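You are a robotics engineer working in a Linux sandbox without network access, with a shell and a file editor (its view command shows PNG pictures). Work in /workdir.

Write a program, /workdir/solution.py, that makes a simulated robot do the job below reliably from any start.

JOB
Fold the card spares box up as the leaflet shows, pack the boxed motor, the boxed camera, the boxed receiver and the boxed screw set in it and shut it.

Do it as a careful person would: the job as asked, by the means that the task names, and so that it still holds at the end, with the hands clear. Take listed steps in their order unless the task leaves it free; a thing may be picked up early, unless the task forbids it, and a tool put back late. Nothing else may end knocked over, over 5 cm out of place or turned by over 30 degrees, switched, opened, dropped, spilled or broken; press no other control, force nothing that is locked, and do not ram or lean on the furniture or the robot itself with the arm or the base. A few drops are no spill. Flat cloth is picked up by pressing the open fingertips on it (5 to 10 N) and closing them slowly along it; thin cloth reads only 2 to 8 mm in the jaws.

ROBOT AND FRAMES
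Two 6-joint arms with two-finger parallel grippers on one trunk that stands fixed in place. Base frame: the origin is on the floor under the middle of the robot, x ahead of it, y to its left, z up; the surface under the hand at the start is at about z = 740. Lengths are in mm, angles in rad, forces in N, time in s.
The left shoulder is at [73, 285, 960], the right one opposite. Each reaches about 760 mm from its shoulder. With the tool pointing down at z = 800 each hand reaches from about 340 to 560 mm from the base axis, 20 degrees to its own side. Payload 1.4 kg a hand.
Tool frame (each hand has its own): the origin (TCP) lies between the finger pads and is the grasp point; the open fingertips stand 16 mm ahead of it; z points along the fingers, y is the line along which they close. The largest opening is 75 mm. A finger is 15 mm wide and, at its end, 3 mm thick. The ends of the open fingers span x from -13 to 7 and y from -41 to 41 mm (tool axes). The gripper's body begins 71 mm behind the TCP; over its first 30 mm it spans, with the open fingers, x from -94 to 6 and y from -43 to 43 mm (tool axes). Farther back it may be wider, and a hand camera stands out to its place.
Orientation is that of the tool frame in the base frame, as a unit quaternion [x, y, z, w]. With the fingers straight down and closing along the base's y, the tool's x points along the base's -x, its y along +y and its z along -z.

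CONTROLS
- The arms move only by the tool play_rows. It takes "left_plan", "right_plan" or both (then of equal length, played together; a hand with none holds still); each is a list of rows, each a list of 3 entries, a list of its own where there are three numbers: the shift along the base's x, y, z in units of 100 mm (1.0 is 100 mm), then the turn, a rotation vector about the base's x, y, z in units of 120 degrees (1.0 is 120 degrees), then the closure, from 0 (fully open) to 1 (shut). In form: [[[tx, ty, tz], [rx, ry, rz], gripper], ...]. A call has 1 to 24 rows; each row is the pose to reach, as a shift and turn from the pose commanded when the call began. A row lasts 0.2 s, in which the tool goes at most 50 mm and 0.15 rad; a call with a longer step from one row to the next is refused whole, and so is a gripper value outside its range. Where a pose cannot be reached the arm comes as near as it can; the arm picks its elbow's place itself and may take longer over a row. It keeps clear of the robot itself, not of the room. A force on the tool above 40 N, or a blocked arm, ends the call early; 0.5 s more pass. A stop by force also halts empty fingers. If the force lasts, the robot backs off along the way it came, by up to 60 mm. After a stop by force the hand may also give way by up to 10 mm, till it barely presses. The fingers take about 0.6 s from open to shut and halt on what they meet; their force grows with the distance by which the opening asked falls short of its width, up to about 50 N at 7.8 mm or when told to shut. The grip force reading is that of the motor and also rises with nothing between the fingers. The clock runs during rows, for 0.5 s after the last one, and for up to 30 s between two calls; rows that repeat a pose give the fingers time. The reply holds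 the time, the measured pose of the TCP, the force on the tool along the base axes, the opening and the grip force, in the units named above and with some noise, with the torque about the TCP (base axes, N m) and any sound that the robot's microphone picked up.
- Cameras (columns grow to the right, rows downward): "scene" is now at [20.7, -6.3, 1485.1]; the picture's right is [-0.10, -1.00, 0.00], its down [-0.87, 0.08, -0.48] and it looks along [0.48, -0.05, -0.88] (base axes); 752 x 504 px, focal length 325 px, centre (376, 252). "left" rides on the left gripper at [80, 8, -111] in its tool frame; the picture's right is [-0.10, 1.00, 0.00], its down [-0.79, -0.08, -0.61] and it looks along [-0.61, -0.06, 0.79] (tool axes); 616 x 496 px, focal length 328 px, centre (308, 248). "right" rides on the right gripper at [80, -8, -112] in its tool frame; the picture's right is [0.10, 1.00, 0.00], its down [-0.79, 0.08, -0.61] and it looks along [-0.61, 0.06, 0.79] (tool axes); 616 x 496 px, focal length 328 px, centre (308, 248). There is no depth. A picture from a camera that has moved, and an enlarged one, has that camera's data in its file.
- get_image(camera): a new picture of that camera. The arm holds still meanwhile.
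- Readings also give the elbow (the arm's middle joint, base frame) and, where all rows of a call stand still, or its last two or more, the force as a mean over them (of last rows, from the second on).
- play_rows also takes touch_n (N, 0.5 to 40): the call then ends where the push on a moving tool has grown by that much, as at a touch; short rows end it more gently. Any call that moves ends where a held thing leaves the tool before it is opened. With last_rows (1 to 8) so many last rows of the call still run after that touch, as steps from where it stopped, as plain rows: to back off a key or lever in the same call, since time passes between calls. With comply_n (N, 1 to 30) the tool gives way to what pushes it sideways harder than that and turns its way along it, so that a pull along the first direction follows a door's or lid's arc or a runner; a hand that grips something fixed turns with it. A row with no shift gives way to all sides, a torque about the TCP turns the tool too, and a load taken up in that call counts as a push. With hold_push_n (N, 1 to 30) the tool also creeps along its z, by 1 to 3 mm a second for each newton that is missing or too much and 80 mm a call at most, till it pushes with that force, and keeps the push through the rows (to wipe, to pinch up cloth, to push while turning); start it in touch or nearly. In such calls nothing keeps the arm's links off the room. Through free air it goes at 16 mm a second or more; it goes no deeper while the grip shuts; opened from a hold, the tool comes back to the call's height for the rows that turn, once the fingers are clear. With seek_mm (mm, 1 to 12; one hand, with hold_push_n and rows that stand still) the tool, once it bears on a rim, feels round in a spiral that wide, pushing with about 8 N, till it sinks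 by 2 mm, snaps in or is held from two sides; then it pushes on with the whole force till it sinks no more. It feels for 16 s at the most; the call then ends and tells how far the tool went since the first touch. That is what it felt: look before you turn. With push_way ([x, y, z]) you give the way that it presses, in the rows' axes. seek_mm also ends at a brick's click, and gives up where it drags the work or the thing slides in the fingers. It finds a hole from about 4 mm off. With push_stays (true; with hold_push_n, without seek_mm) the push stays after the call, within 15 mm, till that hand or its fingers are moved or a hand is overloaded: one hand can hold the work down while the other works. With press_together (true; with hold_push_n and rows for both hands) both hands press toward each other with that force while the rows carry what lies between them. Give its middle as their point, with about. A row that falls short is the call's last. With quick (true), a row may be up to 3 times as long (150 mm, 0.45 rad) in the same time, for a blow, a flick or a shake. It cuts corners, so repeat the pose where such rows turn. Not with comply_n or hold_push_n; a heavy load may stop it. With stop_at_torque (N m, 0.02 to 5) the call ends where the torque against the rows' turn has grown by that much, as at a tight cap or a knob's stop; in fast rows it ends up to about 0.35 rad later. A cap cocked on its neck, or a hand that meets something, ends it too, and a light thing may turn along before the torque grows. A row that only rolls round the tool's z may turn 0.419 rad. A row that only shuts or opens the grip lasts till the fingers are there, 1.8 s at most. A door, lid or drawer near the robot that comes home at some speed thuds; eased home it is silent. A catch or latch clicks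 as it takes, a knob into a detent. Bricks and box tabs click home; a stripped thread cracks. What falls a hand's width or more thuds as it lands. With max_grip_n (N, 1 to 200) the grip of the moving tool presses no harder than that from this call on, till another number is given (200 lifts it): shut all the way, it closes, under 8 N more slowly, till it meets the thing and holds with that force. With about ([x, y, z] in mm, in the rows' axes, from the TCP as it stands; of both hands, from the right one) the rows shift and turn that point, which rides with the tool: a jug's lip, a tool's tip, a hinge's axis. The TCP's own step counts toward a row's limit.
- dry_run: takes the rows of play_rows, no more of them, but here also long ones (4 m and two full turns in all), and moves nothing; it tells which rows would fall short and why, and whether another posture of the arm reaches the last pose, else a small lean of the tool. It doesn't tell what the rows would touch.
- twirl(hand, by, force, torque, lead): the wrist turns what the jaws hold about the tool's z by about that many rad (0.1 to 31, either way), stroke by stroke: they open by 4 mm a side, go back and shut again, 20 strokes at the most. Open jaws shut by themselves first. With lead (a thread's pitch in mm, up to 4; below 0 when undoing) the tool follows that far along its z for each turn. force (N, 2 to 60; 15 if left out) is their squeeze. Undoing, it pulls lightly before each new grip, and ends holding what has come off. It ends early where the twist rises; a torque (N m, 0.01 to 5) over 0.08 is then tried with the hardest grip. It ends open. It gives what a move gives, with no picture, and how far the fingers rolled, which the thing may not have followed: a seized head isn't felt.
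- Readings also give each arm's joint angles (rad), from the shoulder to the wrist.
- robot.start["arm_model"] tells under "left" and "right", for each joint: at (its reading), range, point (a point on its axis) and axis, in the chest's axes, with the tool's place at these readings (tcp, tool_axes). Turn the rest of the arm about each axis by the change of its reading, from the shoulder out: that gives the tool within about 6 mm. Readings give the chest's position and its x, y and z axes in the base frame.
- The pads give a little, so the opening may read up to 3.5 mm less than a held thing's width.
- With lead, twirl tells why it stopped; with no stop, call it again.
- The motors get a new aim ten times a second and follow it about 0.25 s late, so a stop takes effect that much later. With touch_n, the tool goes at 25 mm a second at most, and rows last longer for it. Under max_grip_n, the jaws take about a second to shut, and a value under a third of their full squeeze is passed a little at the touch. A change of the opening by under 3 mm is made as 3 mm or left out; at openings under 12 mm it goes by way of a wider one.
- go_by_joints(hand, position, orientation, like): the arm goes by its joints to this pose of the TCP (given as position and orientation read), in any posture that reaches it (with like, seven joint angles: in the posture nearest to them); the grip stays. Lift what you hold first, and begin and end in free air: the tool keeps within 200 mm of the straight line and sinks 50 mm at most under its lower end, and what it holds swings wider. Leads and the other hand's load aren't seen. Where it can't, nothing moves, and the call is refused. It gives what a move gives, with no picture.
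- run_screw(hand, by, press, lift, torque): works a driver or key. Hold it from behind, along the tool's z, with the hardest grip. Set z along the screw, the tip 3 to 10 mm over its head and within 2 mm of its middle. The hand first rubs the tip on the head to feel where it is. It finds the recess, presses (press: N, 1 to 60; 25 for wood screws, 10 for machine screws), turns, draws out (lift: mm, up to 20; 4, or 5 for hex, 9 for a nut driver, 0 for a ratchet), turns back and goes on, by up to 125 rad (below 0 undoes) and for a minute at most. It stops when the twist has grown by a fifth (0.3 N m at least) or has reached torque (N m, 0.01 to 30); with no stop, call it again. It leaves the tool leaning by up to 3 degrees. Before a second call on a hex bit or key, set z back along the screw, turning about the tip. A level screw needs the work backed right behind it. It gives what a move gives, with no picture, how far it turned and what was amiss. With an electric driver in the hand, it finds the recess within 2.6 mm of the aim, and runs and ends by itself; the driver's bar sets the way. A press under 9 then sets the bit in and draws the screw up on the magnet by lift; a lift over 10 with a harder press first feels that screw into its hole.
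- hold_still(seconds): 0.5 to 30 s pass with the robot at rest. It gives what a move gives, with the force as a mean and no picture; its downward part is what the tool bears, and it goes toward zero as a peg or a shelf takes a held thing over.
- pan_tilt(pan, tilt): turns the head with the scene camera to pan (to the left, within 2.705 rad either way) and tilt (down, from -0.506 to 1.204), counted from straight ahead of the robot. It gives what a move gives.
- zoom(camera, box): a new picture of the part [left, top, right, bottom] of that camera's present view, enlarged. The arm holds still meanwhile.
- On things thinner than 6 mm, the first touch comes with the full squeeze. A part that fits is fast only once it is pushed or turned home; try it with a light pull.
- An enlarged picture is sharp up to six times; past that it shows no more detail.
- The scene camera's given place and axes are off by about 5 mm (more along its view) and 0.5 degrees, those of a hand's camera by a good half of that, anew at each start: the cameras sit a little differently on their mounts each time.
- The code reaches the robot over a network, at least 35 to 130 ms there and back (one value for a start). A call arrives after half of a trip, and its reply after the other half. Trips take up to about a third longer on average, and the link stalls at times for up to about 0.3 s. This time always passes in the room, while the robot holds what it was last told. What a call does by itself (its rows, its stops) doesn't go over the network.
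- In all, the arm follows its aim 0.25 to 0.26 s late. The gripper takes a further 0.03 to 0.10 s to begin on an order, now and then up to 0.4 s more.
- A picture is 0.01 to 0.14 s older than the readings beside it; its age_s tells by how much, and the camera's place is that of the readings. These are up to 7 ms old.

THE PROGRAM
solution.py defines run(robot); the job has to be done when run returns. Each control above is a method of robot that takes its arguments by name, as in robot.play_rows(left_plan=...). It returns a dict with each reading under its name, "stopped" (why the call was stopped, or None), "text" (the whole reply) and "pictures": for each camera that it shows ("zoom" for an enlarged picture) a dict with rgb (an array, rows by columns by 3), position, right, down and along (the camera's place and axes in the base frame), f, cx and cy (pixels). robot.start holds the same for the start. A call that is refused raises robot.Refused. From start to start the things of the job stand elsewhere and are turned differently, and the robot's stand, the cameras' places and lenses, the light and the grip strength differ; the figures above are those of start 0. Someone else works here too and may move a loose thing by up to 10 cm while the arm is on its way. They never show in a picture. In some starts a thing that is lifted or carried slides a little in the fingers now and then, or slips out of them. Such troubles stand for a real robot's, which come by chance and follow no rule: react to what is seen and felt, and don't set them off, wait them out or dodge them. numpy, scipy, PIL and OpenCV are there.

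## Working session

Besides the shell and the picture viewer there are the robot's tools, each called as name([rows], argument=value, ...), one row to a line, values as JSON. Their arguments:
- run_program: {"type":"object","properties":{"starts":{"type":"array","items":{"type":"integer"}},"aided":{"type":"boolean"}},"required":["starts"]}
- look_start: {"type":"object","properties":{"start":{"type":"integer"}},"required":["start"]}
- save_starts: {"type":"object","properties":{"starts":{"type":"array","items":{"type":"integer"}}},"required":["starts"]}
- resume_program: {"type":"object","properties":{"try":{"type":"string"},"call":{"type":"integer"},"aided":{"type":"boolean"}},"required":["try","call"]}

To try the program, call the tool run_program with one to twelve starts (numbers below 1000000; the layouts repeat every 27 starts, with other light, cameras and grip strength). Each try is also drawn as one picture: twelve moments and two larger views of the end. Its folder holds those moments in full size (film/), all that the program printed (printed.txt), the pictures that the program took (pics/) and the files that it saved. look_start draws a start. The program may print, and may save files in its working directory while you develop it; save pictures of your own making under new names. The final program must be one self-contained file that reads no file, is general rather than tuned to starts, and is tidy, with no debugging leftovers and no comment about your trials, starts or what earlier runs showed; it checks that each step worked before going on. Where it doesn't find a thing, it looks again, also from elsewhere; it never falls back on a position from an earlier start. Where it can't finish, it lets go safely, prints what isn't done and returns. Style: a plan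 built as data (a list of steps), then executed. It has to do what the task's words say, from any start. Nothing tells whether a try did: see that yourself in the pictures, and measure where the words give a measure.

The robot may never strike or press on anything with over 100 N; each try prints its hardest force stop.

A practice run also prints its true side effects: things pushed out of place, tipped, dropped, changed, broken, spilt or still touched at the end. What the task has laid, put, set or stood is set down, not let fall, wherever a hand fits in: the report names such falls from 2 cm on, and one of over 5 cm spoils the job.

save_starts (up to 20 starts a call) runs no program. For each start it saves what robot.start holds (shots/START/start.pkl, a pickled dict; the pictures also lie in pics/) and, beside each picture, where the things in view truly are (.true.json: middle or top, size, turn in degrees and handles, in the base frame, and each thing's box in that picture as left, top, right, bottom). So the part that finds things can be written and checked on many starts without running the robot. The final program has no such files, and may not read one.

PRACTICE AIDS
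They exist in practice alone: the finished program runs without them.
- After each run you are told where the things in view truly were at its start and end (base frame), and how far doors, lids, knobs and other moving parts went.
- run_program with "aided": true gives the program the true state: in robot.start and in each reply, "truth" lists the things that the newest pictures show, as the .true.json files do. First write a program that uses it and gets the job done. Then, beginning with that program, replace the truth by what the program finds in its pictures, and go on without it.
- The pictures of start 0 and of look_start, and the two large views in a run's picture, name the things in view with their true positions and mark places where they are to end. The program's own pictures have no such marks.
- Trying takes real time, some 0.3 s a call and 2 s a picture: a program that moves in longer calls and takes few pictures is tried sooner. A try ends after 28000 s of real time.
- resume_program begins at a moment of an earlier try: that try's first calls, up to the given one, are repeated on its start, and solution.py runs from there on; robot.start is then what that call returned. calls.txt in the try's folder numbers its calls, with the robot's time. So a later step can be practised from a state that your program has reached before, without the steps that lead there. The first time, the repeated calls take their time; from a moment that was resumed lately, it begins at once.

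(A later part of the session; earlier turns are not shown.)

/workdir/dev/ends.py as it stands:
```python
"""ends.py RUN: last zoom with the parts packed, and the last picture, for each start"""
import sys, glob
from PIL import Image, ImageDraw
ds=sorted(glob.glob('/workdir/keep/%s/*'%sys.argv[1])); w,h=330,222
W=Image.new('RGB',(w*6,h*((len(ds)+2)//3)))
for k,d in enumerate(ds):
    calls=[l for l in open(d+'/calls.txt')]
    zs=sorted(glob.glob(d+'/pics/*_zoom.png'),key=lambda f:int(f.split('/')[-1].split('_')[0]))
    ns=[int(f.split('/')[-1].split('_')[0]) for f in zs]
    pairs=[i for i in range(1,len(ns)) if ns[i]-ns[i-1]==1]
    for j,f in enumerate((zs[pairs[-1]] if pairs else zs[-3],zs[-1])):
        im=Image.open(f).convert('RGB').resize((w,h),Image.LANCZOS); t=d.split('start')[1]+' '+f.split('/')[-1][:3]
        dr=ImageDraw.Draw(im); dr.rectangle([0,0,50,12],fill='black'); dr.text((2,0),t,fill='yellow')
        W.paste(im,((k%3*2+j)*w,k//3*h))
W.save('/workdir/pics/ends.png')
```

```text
truly, at the end (base frame, mm): card spares box middle [383.0, 138.0, 741.0], turned -84.0 degrees; card spares box inside top [384.0, 138.0, 743.0], turned -84.0 degrees; boxed receiver middle [417.0, 178.0, 753.0], turned -85.0 degrees; boxed screw set middle [423.0, 102.0, 754.0], turned -84.0 degrees; card spares box left lid wing middle [378.0, 230.0, 767.0], turned to 87.7 degrees (shut 90.0, open 0.0); card spares box left side middle [373.0, 234.0, 764.0], turned to 89.9 degrees (shut 90.0, open 0.0); card spares box left front ear middle [303.0, 198.0, 764.0], turned to 89.6 degrees (shut 90.0, open 0.0); card spares box left back ear middle [449.0, 216.0, 764.0], turned to 89.4 degrees (shut 90.0, open 0.0); card spares box wall top middle [310.0, 131.0, 786.0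], turned to 94.9 degrees (shut 90.0, open 0.0); card spares box lid middle [390.0, 138.0, 785.0], turned to 94.2 degrees (shut 90.0, open 0.0); card spares box lid flap middle [317.0, 131.0, 765.0], turned to 83.7 degrees (shut 90.0, open 0.0); card spares box inner wall middle [313.0, 131.0, 764.0], turned to 85.6 degrees (shut 90.0, open 0.0); card spares box front wall middle [306.0, 130.0, 764.0], turned to 89.4 degrees (shut 90.0, open 0.0); order tray middle [399.0, -124.0, 745.0], turned -88.0 degrees; card spares box back wall middle [460.0, 145.0, 764.0], turned to 87.3 degrees (shut 90.0, open 0.0); card spares box right front ear middle [316.0, 63.0, 764.0], turned to 89.6 degrees (shut 90.0, open 0.0)
truly, parts that move: card spares box right front ear turns from 90 (shut) to 0 (open) degrees: -0 at the start, -27.8 to 157.2 on the way, 89.6 at the end; card spares box wall top turns from 90 (shut) to 0 (open) degrees: -0 at the start, -0 to 97.7 on the way, 94.9 at the end; card spares box front wall turns from 90 (shut) to 0 (open) degrees: -0 at the start, -0 to 95.9 on the way, 89.4 at the end; card spares box inner wall turns from 90 (shut) to 0 (open) degrees: 0 at the start, 0 to 108.7 on the way, 85.6 at the end; card spares box right side turns from 90 (shut) to 0 (open) degrees: 0 at the start, 0 to 147.5 on the way, 89.8 at the end; card spares box right back ear turns from 90 (shut) to 0 (open) degrees: 0 at the start, -27.8 to 165.2 on the way, 89.3 at the end; card spares box left front ear turns from 90 (shut) to 0 (open) degrees: -0 at the start, -23.1 to 144.9 on the way, 89.6 at the end; card spares box right lid wing turns from 90 (shut) to 0 (open) degrees: 0 at the start, 0 to 150.1 on the way, 87.8 at the end
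The box is folded, packed and shut.

start 306: the program ran to its end; ended at 1298 s after 490 calls; force stops 0; side effects: none; picture: runs/094_start306/film.png
truly, at the start (base frame, mm): card spares box middle [368.0, 89.0, 741.0], turned -88.0 degrees; boxed motor middle [225.0, -135.0, 759.0], turned -100.0 degrees; card spares box inside top [369.0, 89.0, 743.0], turned -88.0 degrees; boxed camera middle [215.0, -224.0, 758.0], turned -93.0 degrees; boxed receiver middle [316.0, -147.0, 754.0], turned -100.0 degrees; boxed screw set middle [306.0, -236.0, 755.0], turned -92.0 degrees; card spares box right front ear middle [271.0, -34.0, 741.0], turned to -0.0 degrees (shut 90.0, open 0.0); card spares box front wall middle [269.0, 85.0, 741.0], turned to -0.0 degrees (shut 90.0, open 0.0); order tray middle [265.0, -185.0, 745.0], turned -96.0 degrees; card spares box wall top middle [243.0, 84.0, 741.0], turned to -0.0 degrees (shut 90.0, open 0.0); card spares box inner wall middle [217.0, 83.0, 741.0], turned to 0.0 degrees (shut 90.0, open 0.0); card spares box right side middle [373.0, -30.0, 741.0], turned to 0.0 degrees (shut 90.0, open 0.0); card spares box left front ear middle [261.0, 204.0, 741.0], turned to -0.0 degrees (shut 90.0, open 0.0); card spares box right back ear middle [471.0, -26.0, 741.0], turned to 0.0 degrees (shut 90.0, open 0.0); landing pad middle [507.0, -363.0, 764.0], its own corners [[516.0, -369.0, 741.0], [433.0, -275.0, 750.0], [496.0, -312.0, 830.0], [611.0, -477.0, 741.0]], 19% lying open; card spares box back wall middle [467.0, 93.0, 741.0], turned to -0.0 degrees (shut 90.0, open 0.0)
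truly, at the end (base frame, mm): card spares box middle [380.0, 80.0, 741.0], turned -87.0 degrees; card spares box inside top [382.0, 80.0, 743.0], turned -87.0 degrees; boxed receiver middle [418.0, 121.0, 753.0], turned -87.0 degrees; boxed screw set middle [421.0, 45.0, 754.0], turned -87.0 degrees; card spares box left side middle [375.0, 176.0, 764.0], turned to 89.8 degrees (shut 90.0, open 0.0); card spares box left lid wing middle [380.0, 173.0, 766.0], turned to 87.6 degrees (shut 90.0, open 0.0); order tray middle [271.0, -184.0, 745.0], turned -97.0 degrees; landing pad middle [507.0, -363.0, 764.0], its own corners [[516.0, -369.0, 741.0], [433.0, -275.0, 750.0], [496.0, -312.0, 830.0], [611.0, -477.0, 741.0]], 19% lying open; card spares box wall top middle [307.0, 76.0, 786.0], turned to 94.9 degrees (shut 90.0, open 0.0); card spares box left back ear middle [450.0, 155.0, 764.0], turned to 89.4 degrees (shut 90.0, open 0.0); card spares box lid middle [388.0, 80.0, 783.0], turned to 95.3 degrees (shut 90.0, open 0.0); card spares box front wall middle [304.0, 76.0, 764.0], turned to 89.4 degrees (shut 90.0, open 0.0); card spares box inner wall middle [310.0, 76.0, 764.0], turned to 85.6 degrees (shut 90.0, open 0.0); card spares box lid flap middle [315.0, 76.0, 762.0], turned to 82.6 degrees (shut 90.0, open 0.0); blue club t-shirt middle [542.0, 526.0, 779.0], its own corners (two of the hem, then the upper outer ends) [[547.0, 607.0, 746.0], [565.0, 531.0, 745.0], [444.0, 510.0, 745.0], [615.0, 587.0, 747.0]], the middle of its top edge [489.0, 434.0, 746.0], 17% lying open; card spares box back wall middle [458.0, 84.0, 764.0], turned to 87.3 degrees (shut 90.0, open 0.0)
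truly, parts that move: card spares box right front ear turns from 90 (shut) to 0 (open) degrees: -0 at the start, -26.4 to 152.2 on the way, 89.6 at the end; card spares box front wall turns from 90 (shut) to 0 (open) degrees: -0 at the start, -0 to 95 on the way, 89.4 at the end; card spares box wall top turns from 90 (shut) to 0 (open) degrees: -0 at the start, -0 to 97.8 on the way, 94.9 at the end; card spares box inner wall turns from 90 (shut) to 0 (open) degrees: 0 at the start, 0 to 108.6 on the way, 85.6 at the end; card spares box right side turns from 90 (shut) to 0 (open) degrees: 0 at the start, 0 to 147.1 on the way, 89.8 at the end; card spares box left front ear turns from 90 (shut) to 0 (open) degrees: -0 at the start, -21.7 to 141.4 on the way, 89.6 at the end; card spares box right back ear turns from 90 (shut) to 0 (open) degrees: 0 at the start, -26.9 to 171.7 on the way, 89.4 at the end; card spares box back wall turns from 90 (shut) to 0 (open) degrees: -0 at the start, -0.2 to 90.6 on the way, 87.3 at the end
The box is folded, packed and shut.

start 307: the program ran to its end; ended at 1237 s after 470 calls; force stops 0; side effects: none; picture: runs/094_start307/film.png
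truly, at the start (base frame, mm): card spares box middle [328.0, 172.0, 741.0], turned -120.0 degrees; boxed motor middle [236.0, -46.0, 759.0], turned -102.0 degrees; card spares box inside top [330.0, 171.0, 743.0], turned -120.0 degrees; boxed camera middle [224.0, -135.0, 758.0], turned -94.0 degrees; boxed receiver middle [327.0, -61.0, 754.0], turned -102.0 degrees; boxed screw set middle [315.0, -150.0, 755.0], turned -94.0 degrees; order tray middle [276.0, -98.0, 745.0], turned -98.0 degrees; card spares box left side middle [388.0, 275.0, 741.0], turned to 0.0 degrees (shut 90.0, open 0.0); card spares box front wall middle [242.0, 222.0, 741.0], turned to -0.0 degrees (shut 90.0, open 0.0); card spares box wall top middle [220.0, 235.0, 741.0], turned to -0.0 degrees (shut 90.0, open 0.0); card spares box left front ear middle [300.0, 326.0, 741.0], turned to -0.0 degrees (shut 90.0, open 0.0); card spares box back wall middle [414.0, 122.0, 741.0], turned to -0.0 degrees (shut 90.0, open 0.0); card spares box right back ear middle [353.0, 20.0, 741.0], turned to 0.0 degrees (shut 90.0, open 0.0); card spares box left back ear middle [473.0, 225.0, 741.0], turned to 0.0 degrees (shut 90.0, open 0.0); card spares box inner wall middle [198.0, 248.0, 741.0], turned to 0.0 degrees (shut 90.0, open 0.0); card spares box right lid wing middle [443.0, -21.0, 741.0], turned to 0.0 degrees (shut 90.0, open 0.0)
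truly, at the end (base frame, mm): card spares box middle [357.0, 171.0, 742.0], turned -76.0 degrees; boxed motor middle [328.0, 203.0, 758.0], turned -77.0 degrees; card spares box inside top [358.0, 171.0, 743.0], turned -76.0 degrees; boxed receiver middle [385.0, 214.0, 753.0], turned -76.0 degrees; boxed screw set middle [400.0, 145.0, 754.0], turned -75.0 degrees; card spares box left side middle [333.0, 264.0, 764.0], turned to 90.2 degrees (shut 90.0, open 0.0); card spares box left lid wing middle [338.0, 262.0, 766.0], turned to 87.8 degrees (shut 90.0, open 0.0); card spares box left front ear middle [269.0, 218.0, 764.0], turned to 89.6 degrees (shut 90.0, open 0.0); card spares box left back ear middle [410.0, 258.0, 764.0], turned to 89.4 degrees (shut 90.0, open 0.0); card spares box lid middle [364.0, 172.0, 783.0], turned to 95.3 degrees (shut 90.0, open 0.0); card spares box wall top middle [286.0, 152.0, 786.0], turned to 95.1 degrees (shut 90.0, open 0.0); card spares box inner wall middle [289.0, 153.0, 764.0], turned to 85.5 degrees (shut 90.0, open 0.0); card spares box front wall middle [282.0, 151.0, 764.0], turned to 89.5 degrees (shut 90.0, open 0.0); card spares box lid flap middle [293.0, 154.0, 762.0], turned to 82.5 degrees (shut 90.0, open 0.0); card spares box back wall middle [432.0, 190.0, 764.0], turned to 87.4 degrees (shut 90.0, open 0.0); landing pad middle [507.0, -263.0, 764.0], its own corners [[516.0, -269.0, 741.0], [433.0, -175.0, 750.0], [496.0, -212.0, 830.0], [611.0, -377.0, 741.0]], 19% lying open
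truly, parts that move: card spares box left side turns from 90 (shut) to 0 (open) degrees: 0 at the start, 0 to 146.3 on the way, 90.2 at the end; card spares box front wall turns from 90 (shut) to 0 (open) degrees: -0 at the start, -0 to 97.2 on the way, 89.5 at the end; card spares box wall top turns from 90 (shut) to 0 (open) degrees: -0 at the start, -0 to 97.5 on the way, 95.1 at the end; card spares box left front ear turns from 90 (shut) to 0 (open) degrees: -0 at the start, -24.1 to 143.1 on the way, 89.6 at the end; card spares box back wall turns from 90 (shut) to 0 (open) degrees: -0 at the start, -0 to 90.8 on the way, 87.4 at the end; card spares box right back ear turns from 90 (shut) to 0 (open) degrees: 0 at the start, -26.2 to 170.4 on the way, 89.4 at the end; card spares box left back ear turns from 90 (shut) to 0 (open) degrees: 0 at the start, -24.5 to 166.5 on the way, 89.4 at the end; card spares box inner wall turns from 90 (shut) to 0 (open) degrees: 0 at the start, 0 to 108.7 on the way, 85.5 at the end
The box is folded, packed and shut.

start 312: the program ran to its end; ended at 1271 s after 476 calls; force stops 0; side effects: none; picture: runs/094_start312/film.png
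truly, at the start (base frame, mm): card spares box middle [432.0, 197.0, 741.0], turned -103.0 degrees; boxed motor middle [334.0, -89.0, 759.0], turned -89.0 degrees; card spares box inside top [434.0, 197.0, 743.0], turned -103.0 degrees; boxed camera middle [342.0, -178.0, 758.0], turned -81.0 degrees; boxed receiver middle [425.0, -82.0, 754.0], turned -88.0 degrees; boxed screw set middle [434.0, -172.0, 755.0], turned -81.0 degrees; order tray middle [384.0, -130.0, 745.0], turned -85.0 degrees; card spares box right front ear middle [306.0, 104.0, 741.0], turned to -0.0 degrees (shut 90.0, open 0.0); card spares box wall top middle [310.0, 226.0, 741.0], turned to -0.0 degrees (shut 90.0, open 0.0); card spares box front wall middle [335.0, 220.0, 741.0], turned to -0.0 degrees (shut 90.0, open 0.0); card spares box inner wall middle [285.0, 231.0, 741.0], turned to 0.0 degrees (shut 90.0, open 0.0); card spares box right side middle [405.0, 81.0, 741.0], turned to 0.0 degrees (shut 90.0, open 0.0); card spares box left front ear middle [360.0, 336.0, 741.0], turned to -0.0 degrees (shut 90.0, open 0.0); card spares box right back ear middle [501.0, 59.0, 741.0], turned to 0.0 degrees (shut 90.0, open 0.0); card spares box left side middle [459.0, 313.0, 741.0], turned to 0.0 degrees (shut 90.0, open 0.0); landing pad middle [607.0, -263.0, 764.0], its own corners [[616.0, -269.0, 741.0], [533.0, -175.0, 750.0], [596.0, -212.0, 830.0], [711.0, -377.0, 741.0]], 19% lying open
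truly, at the end (base frame, mm): card spares box middle [357.0, 134.0, 742.0], turned -83.0 degrees; card spares box inside top [358.0, 134.0, 743.0], turned -83.0 degrees; boxed receiver middle [389.0, 176.0, 753.0], turned -83.0 degrees; card spares box left lid wing middle [350.0, 227.0, 769.0], turned to 87.9 degrees (shut 90.0, open 0.0); card spares box left side middle [345.0, 230.0, 764.0], turned to 90.1 degrees (shut 90.0, open 0.0); card spares box left front ear middle [275.0, 193.0, 764.0], turned to 89.6 degrees (shut 90.0, open 0.0); card spares box left back ear middle [421.0, 214.0, 764.0], turned to 89.4 degrees (shut 90.0, open 0.0); card spares box wall top middle [284.0, 125.0, 786.0], turned to 95.1 degrees (shut 90.0, open 0.0); card spares box lid middle [364.0, 135.0, 786.0], turned to 93.3 degrees (shut 90.0, open 0.0); card spares box lid flap middle [291.0, 126.0, 767.0], turned to 84.7 degrees (shut 90.0, open 0.0); card spares box inner wall middle [287.0, 125.0, 764.0], turned to 85.5 degrees (shut 90.0, open 0.0); card spares box front wall middle [280.0, 125.0, 764.0], turned to 89.4 degrees (shut 90.0, open 0.0); card spares box back wall middle [434.0, 144.0, 764.0], turned to 87.2 degrees (shut 90.0, open 0.0); order tray middle [384.0, -130.0, 745.0], turned -85.0 degrees; card spares box right front ear middle [292.0, 58.0, 764.0], turned to 89.6 degrees (shut 90.0, open 0.0); card spares box right back ear middle [438.0, 72.0, 764.0], turned to 89.4 degrees (shut 90.0, open 0.0)
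truly, parts that move: card spares box right front ear turns from 90 (shut) to 0 (open) degrees: -0 at the start, -25.6 to 160.2 on the way, 89.6 at the end; card spares box wall top turns from 90 (shut) to 0 (open) degrees: -0 at the start, -0 to 97.6 on the way, 95.1 at the end; card spares box front wall turns from 90 (shut) to 0 (open) degrees: -0 at the start, -0 to 96.5 on the way, 89.4 at the end; card spares box inner wall turns from 90 (shut) to 0 (open) degrees: 0 at the start, 0 to 109.5 on the way, 85.5 at the end; card spares box right side turns from 90 (shut) to 0 (open) degrees: 0 at the start, 0 to 146.8 on the way, 89.8 at the end; card spares box left front ear turns from 90 (shut) to 0 (open) degrees: -0 at the start, -22.9 to 137.4 on the way, 89.6 at the end; card spares box right back ear turns from 90 (shut) to 0 (open) degrees: 0 at the start, -26.1 to 165.3 on the way, 89.4 at the end; card spares box left side turns from 90 (shut) to 0 (open) degrees: 0 at the start, 0 to 145.9 on the way, 90.1 at the end
pack the boxed screw set: the right hand did not get hold of the boxed screw set
The box is folded, packed and shut.

start 314: the program ran to its end; ended at 1287 s after 472 calls; force stops 0; side effects: none; picture: runs/094_start314/film.png
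truly, at the start (base frame, mm): card spares box middle [386.0, 141.0, 741.0], turned -112.0 degrees; boxed motor middle [281.0, -133.0, 759.0], turned -88.0 degrees; card spares box inside top [387.0, 140.0, 743.0], turned -112.0 degrees; boxed camera middle [290.0, -222.0, 758.0], turned -81.0 degrees; boxed receiver middle [373.0, -126.0, 754.0], turned -88.0 degrees; boxed screw set middle [382.0, -215.0, 755.0], turned -81.0 degrees; order tray middle [331.0, -174.0, 745.0], turned -84.0 degrees; card spares box right back ear middle [432.0, -7.0, 741.0], turned to 0.0 degrees (shut 90.0, open 0.0); card spares box right front ear middle [246.0, 70.0, 741.0], turned to -0.0 degrees (shut 90.0, open 0.0); card spares box front wall middle [294.0, 179.0, 741.0], turned to -0.0 degrees (shut 90.0, open 0.0); card spares box wall top middle [270.0, 189.0, 741.0], turned to -0.0 degrees (shut 90.0, open 0.0); card spares box right side middle [340.0, 31.0, 741.0], turned to 0.0 degrees (shut 90.0, open 0.0); card spares box inner wall middle [247.0, 198.0, 741.0], turned to 0.0 degrees (shut 90.0, open 0.0); card spares box right lid wing middle [526.0, -35.0, 741.0], turned to 0.0 degrees (shut 90.0, open 0.0); landing pad middle [557.0, -313.0, 764.0], its own corners [[566.0, -319.0, 741.0], [483.0, -225.0, 750.0], [546.0, -262.0, 830.0], [661.0, -427.0, 741.0]], 19% lying open; card spares box left front ear middle [337.0, 290.0, 741.0], turned to -0.0 degrees (shut 90.0, open 0.0)
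truly, at the end (base frame, mm): card spares box middle [367.0, 91.0, 741.0], turned -88.0 degrees; card spares box inside top [369.0, 91.0, 743.0], turned -88.0 degrees; boxed receiver middle [404.0, 130.0, 753.0], turned -88.0 degrees; boxed screw set middle [405.0, 55.0, 754.0], turned -87.0 degrees; card spares box left side middle [363.0, 187.0, 764.0], turned to 89.9 degrees (shut 90.0, open 0.0); card spares box left lid wing middle [368.0, 184.0, 766.0], turned to 87.9 degrees (shut 90.0, open 0.0); card spares box left front ear middle [291.0, 156.0, 764.0], turned to 89.6 degrees (shut 90.0, open 0.0); order tray middle [331.0, -174.0, 745.0], turned -84.0 degrees; card spares box left back ear middle [438.0, 165.0, 764.0], turned to 89.4 degrees (shut 90.0, open 0.0); card spares box wall top middle [294.0, 88.0, 786.0], turned to 95.0 degrees (shut 90.0, open 0.0); card spares box lid middle [374.0, 91.0, 783.0], turned to 95.3 degrees (shut 90.0, open 0.0); card spares box front wall middle [290.0, 88.0, 764.0], turned to 89.5 degrees (shut 90.0, open 0.0); card spares box inner wall middle [297.0, 88.0, 764.0], turned to 85.5 degrees (shut 90.0, open 0.0); card spares box lid flap middle [301.0, 88.0, 762.0], turned to 82.6 degrees (shut 90.0, open 0.0); landing pad middle [557.0, -313.0, 764.0], its own corners [[566.0, -319.0, 741.0], [483.0, -225.0, 750.0], [546.0, -262.0, 830.0], [661.0, -427.0, 741.0]], 19% lying open; card spares box back wall middle [445.0, 94.0, 764.0], turned to 87.4 degrees (shut 90.0, open 0.0)
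truly, parts that move: card spares box right back ear turns from 90 (shut) to 0 (open) degrees: 0 at the start, -26.7 to 168.1 on the way, 89.4 at the end; card spares box right front ear turns from 90 (shut) to 0 (open) degrees: -0 at the start, -26.2 to 156.9 on the way, 89.6 at the end; card spares box front wall turns from 90 (shut) to 0 (open) degrees: -0 at the start, -0 to 96.6 on the way, 89.5 at the end; card spares box wall top turns from 90 (shut) to 0 (open) degrees: -0 at the start, -0 to 97.8 on the way, 95 at the end; card spares box right side turns from 90 (shut) to 0 (open) degrees: 0 at the start, 0 to 147 on the way, 89.8 at the end; card spares box inner wall turns from 90 (shut) to 0 (open) degrees: 0 at the start, 0 to 108.2 on the way, 85.5 at the end; card spares box right lid wing turns from 90 (shut) to 0 (open) degrees: 0 at the start, 0 to 149.9 on the way, 87.7 at the end; card spares box left front ear turns from 90 (shut) to 0 (open) degrees: -0 at the start, -21.4 to 138.5 on the way, 89.6 at the end
The box is folded, packed and shut.

start 316: the program ran to its end; ended at 1239 s after 466 calls; force stops 0; side effects: none; picture: runs/094_start316/film.png
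truly, at the start (base frame, mm): card spares box middle [457.0, 191.0, 741.0], turned -72.0 degrees; boxed motor middle [353.0, -53.0, 759.0], turned -101.0 degrees; card spares box inside top [458.0, 192.0, 743.0], turned -72.0 degrees; boxed camera middle [342.0, -142.0, 758.0], turned -93.0 degrees; boxed receiver middle [445.0, -66.0, 754.0], turned -101.0 degrees; boxed screw set middle [433.0, -156.0, 755.0], turned -93.0 degrees; order tray middle [393.0, -104.0, 745.0], turned -97.0 degrees; card spares box inner wall middle [314.0, 143.0, 741.0], turned to 0.0 degrees (shut 90.0, open 0.0); card spares box wall top middle [338.0, 151.0, 741.0], turned to -0.0 degrees (shut 90.0, open 0.0); card spares box front wall middle [362.0, 160.0, 741.0], turned to -0.0 degrees (shut 90.0, open 0.0); card spares box left front ear middle [322.0, 272.0, 741.0], turned to -0.0 degrees (shut 90.0, open 0.0); card spares box right front ear middle [398.0, 46.0, 741.0], turned to -0.0 degrees (shut 90.0, open 0.0); card spares box left side middle [419.0, 304.0, 741.0], turned to 0.0 degrees (shut 90.0, open 0.0); card spares box right side middle [494.0, 78.0, 741.0], turned to 0.0 degrees (shut 90.0, open 0.0); card spares box back wall middle [551.0, 222.0, 741.0], turned to -0.0 degrees (shut 90.0, open 0.0); landing pad middle [607.0, -263.0, 764.0], its own corners [[616.0, -269.0, 741.0], [533.0, -175.0, 750.0], [596.0, -212.0, 830.0], [711.0, -377.0, 741.0]], 19% lying open
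truly, at the end (base frame, mm): card spares box middle [350.0, 164.0, 742.0], turned -76.0 degrees; card spares box inside top [352.0, 165.0, 743.0], turned -76.0 degrees; boxed receiver middle [378.0, 211.0, 753.0], turned -77.0 degrees; card spares box left lid wing middle [332.0, 255.0, 768.0], turned to 88.2 degrees (shut 90.0, open 0.0); card spares box left side middle [327.0, 258.0, 764.0], turned to 90.2 degrees (shut 90.0, open 0.0); card spares box left back ear middle [404.0, 251.0, 764.0], turned to 89.4 degrees (shut 90.0, open 0.0); card spares box lid middle [357.0, 166.0, 785.0], turned to 93.7 degrees (shut 90.0, open 0.0); card spares box wall top middle [279.0, 146.0, 786.0], turned to 95.1 degrees (shut 90.0, open 0.0); card spares box lid flap middle [287.0, 148.0, 766.0], turned to 84.3 degrees (shut 90.0, open 0.0); card spares box inner wall middle [282.0, 147.0, 764.0], turned to 85.4 degrees (shut 90.0, open 0.0); card spares box front wall middle [276.0, 146.0, 764.0], turned to 89.4 degrees (shut 90.0, open 0.0); card spares box back wall middle [426.0, 183.0, 764.0], turned to 87.2 degrees (shut 90.0, open 0.0); card spares box right front ear middle [296.0, 81.0, 764.0], turned to 89.6 degrees (shut 90.0, open 0.0); card spares box right back ear middle [439.0, 113.0, 764.0], turned to 89.4 degrees (shut 90.0, open 0.0); card spares box right lid wing middle [377.0, 76.0, 768.0], turned to 87.7 degrees (shut 90.0, open 0.0); order tray middle [393.0, -104.0, 745.0], turned -97.0 degrees
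truly, parts that move: card spares box inner wall turns from 90 (shut) to 0 (open) degrees: 0 at the start, 0 to 108.5 on the way, 85.4 at the end; card spares box wall top turns from 90 (shut) to 0 (open) degrees: -0 at the start, -0 to 97.5 on the way, 95.1 at the end; card spares box front wall turns from 90 (shut) to 0 (open) degrees: -0 at the start, -0 to 96 on the way, 89.4 at the end; card spares box left front ear turns from 90 (shut) to 0 (open) degrees: -0 at the start, -21.5 to 140.5 on the way, 89.6 at the end; card spares box right front ear turns from 90 (shut) to 0 (open) degrees: -0 at the start, -25.9 to 157.1 on the way, 89.6 at the end; card spares box left side turns from 90 (shut) to 0 (open) degrees: 0 at the start, 0 to 145.4 on the way, 90.2 at the end; card spares box right side turns from 90 (shut) to 0 (open) degrees: 0 at the start, 0 to 146.9 on the way, 89.9 at the end; card spares box back wall turns from 90 (shut) to 0 (open) degrees: -0 at the start, -0 to 90.6 on the way, 87.2 at the end
The box is folded, packed and shut.

start 318: the program ran to its end; ended at 1244 s after 464 calls; force stops 0; side effects: none; picture: runs/094_start318/film.png
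truly, at the start (base frame, mm): card spares box middle [414.0, 203.0, 741.0], turned -99.0 degrees; boxed motor middle [284.0, -38.0, 759.0], turned -101.0 degrees; card spares box inside top [416.0, 202.0, 743.0], turned -99.0 degrees; boxed camera middle [273.0, -127.0, 758.0], turned -93.0 degrees; boxed receiver middle [375.0, -51.0, 754.0], turned -101.0 degrees; boxed screw set middle [364.0, -140.0, 755.0], turned -93.0 degrees; card spares box front wall middle [316.0, 219.0, 741.0], turned to -0.0 degrees (shut 90.0, open 0.0); card spares box wall top middle [290.0, 223.0, 741.0], turned to -0.0 degrees (shut 90.0, open 0.0); card spares box inner wall middle [265.0, 227.0, 741.0], turned to 0.0 degrees (shut 90.0, open 0.0); card spares box left front ear middle [332.0, 336.0, 741.0], turned to -0.0 degrees (shut 90.0, open 0.0); order tray middle [324.0, -89.0, 745.0], turned -97.0 degrees; card spares box right front ear middle [294.0, 102.0, 741.0], turned to -0.0 degrees (shut 90.0, open 0.0); card spares box left side middle [433.0, 320.0, 741.0], turned to 0.0 degrees (shut 90.0, open 0.0); card spares box right side middle [395.0, 85.0, 741.0], turned to 0.0 degrees (shut 90.0, open 0.0); card spares box back wall middle [512.0, 187.0, 741.0], turned to -0.0 degrees (shut 90.0, open 0.0); card spares box left back ear middle [530.0, 304.0, 741.0], turned to 0.0 degrees (shut 90.0, open 0.0)
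truly, at the end (base frame, mm): card spares box middle [365.0, 183.0, 741.0], turned -74.0 degrees; card spares box inside top [366.0, 183.0, 743.0], turned -74.0 degrees; boxed receiver middle [392.0, 231.0, 753.0], turned -75.0 degrees; card spares box left lid wing middle [344.0, 273.0, 766.0], turned to 87.7 degrees (shut 90.0, open 0.0); card spares box left side middle [338.0, 276.0, 764.0], turned to 90.2 degrees (shut 90.0, open 0.0); card spares box left front ear middle [275.0, 228.0, 764.0], turned to 89.6 degrees (shut 90.0, open 0.0); card spares box left back ear middle [416.0, 271.0, 764.0], turned to 89.4 degrees (shut 90.0, open 0.0); card spares box lid middle [371.0, 185.0, 783.0], turned to 95.1 degrees (shut 90.0, open 0.0); card spares box wall top middle [294.0, 163.0, 786.0], turned to 95.0 degrees (shut 90.0, open 0.0); card spares box inner wall middle [297.0, 164.0, 764.0], turned to 85.5 degrees (shut 90.0, open 0.0); card spares box lid flap middle [301.0, 165.0, 762.0], turned to 82.8 degrees (shut 90.0, open 0.0); card spares box front wall middle [291.0, 162.0, 764.0], turned to 89.5 degrees (shut 90.0, open 0.0); card spares box back wall middle [439.0, 204.0, 764.0], turned to 87.3 degrees (shut 90.0, open 0.0); card spares box right front ear middle [313.0, 97.0, 764.0], turned to 89.6 degrees (shut 90.0, open 0.0); card spares box right back ear middle [455.0, 135.0, 764.0], turned to 89.4 degrees (shut 90.0, open 0.0); card spares box right lid wing middle [395.0, 95.0, 766.0], turned to 87.6 degrees (shut 90.0, open 0.0)
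truly, parts that move: card spares box front wall turns from 90 (shut) to 0 (open) degrees: -0 at the start, -0 to 96.9 on the way, 89.5 at the end; card spares box wall top turns from 90 (shut) to 0 (open) degrees: -0 at the start, -0 to 97.7 on the way, 95 at the end; card spares box inner wall turns from 90 (shut) to 0 (open) degrees: 0 at the start, 0 to 109.3 on the way, 85.5 at the end; card spares box left front ear turns from 90 (shut) to 0 (open) degrees: -0 at the start, -23.9 to 142.5 on the way, 89.6 at the end; card spares box right front ear turns from 90 (shut) to 0 (open) degrees: -0 at the start, -25.3 to 154.9 on the way, 89.6 at the end; card spares box left side turns from 90 (shut) to 0 (open) degrees: 0 at the start, 0 to 146.3 on the way, 90.2 at the end; card spares box right side turns from 90 (shut) to 0 (open) degrees: 0 at the start, 0 to 146.7 on the way, 89.8 at the end; card spares box back wall turns from 90 (shut) to 0 (open) degrees: -0 at the start, -0.1 to 90.7 on the way, 87.3 at the end
The box is folded, packed and shut.
```

```bash
cd /workdir; export OMP_NUM_THREADS=1 OPENBLAS_NUM_THREADS=1; mkdir -p keep/094; cp -r runs/094_* keep/094; python3 dev/ends.py 094; cmp solution.py keep/solution_094_clean.py && cmp solution.py keep/094/094_start318/solution.py && echo same; grep -n -E "dbg|truth|open\(|imwrite|\.save|pickle" solution.py | head -3
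```

```text
same
```

View /workdir/pics/ends.png

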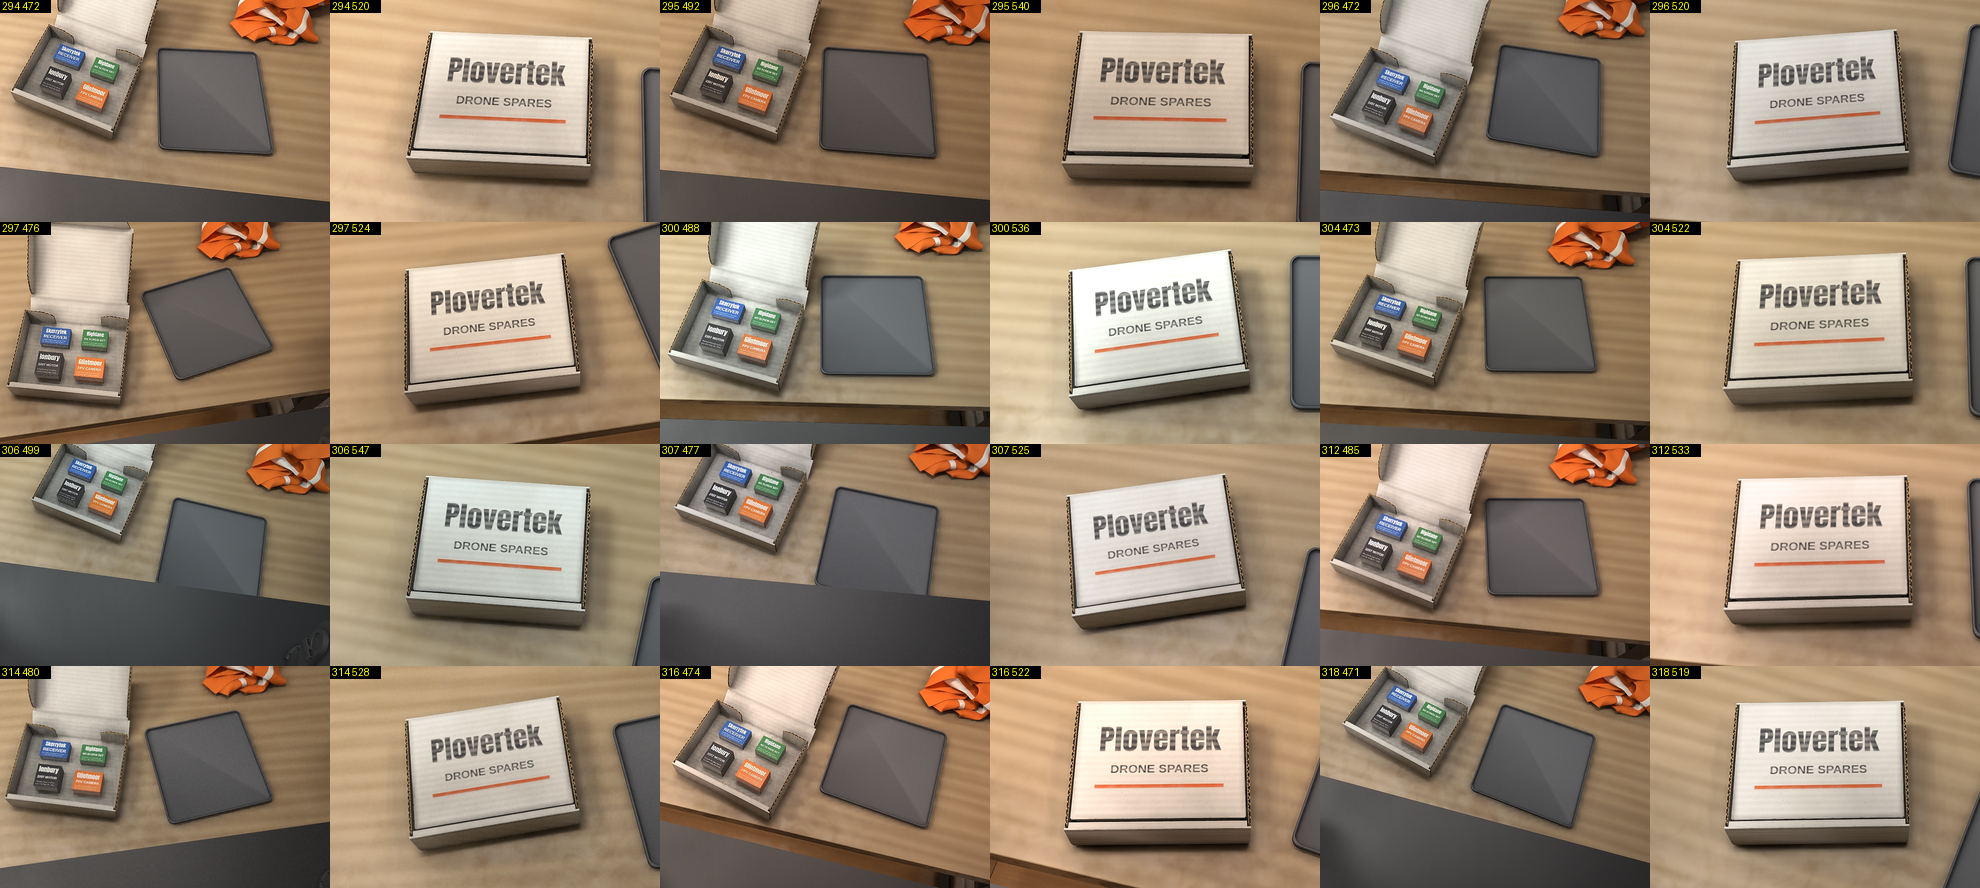

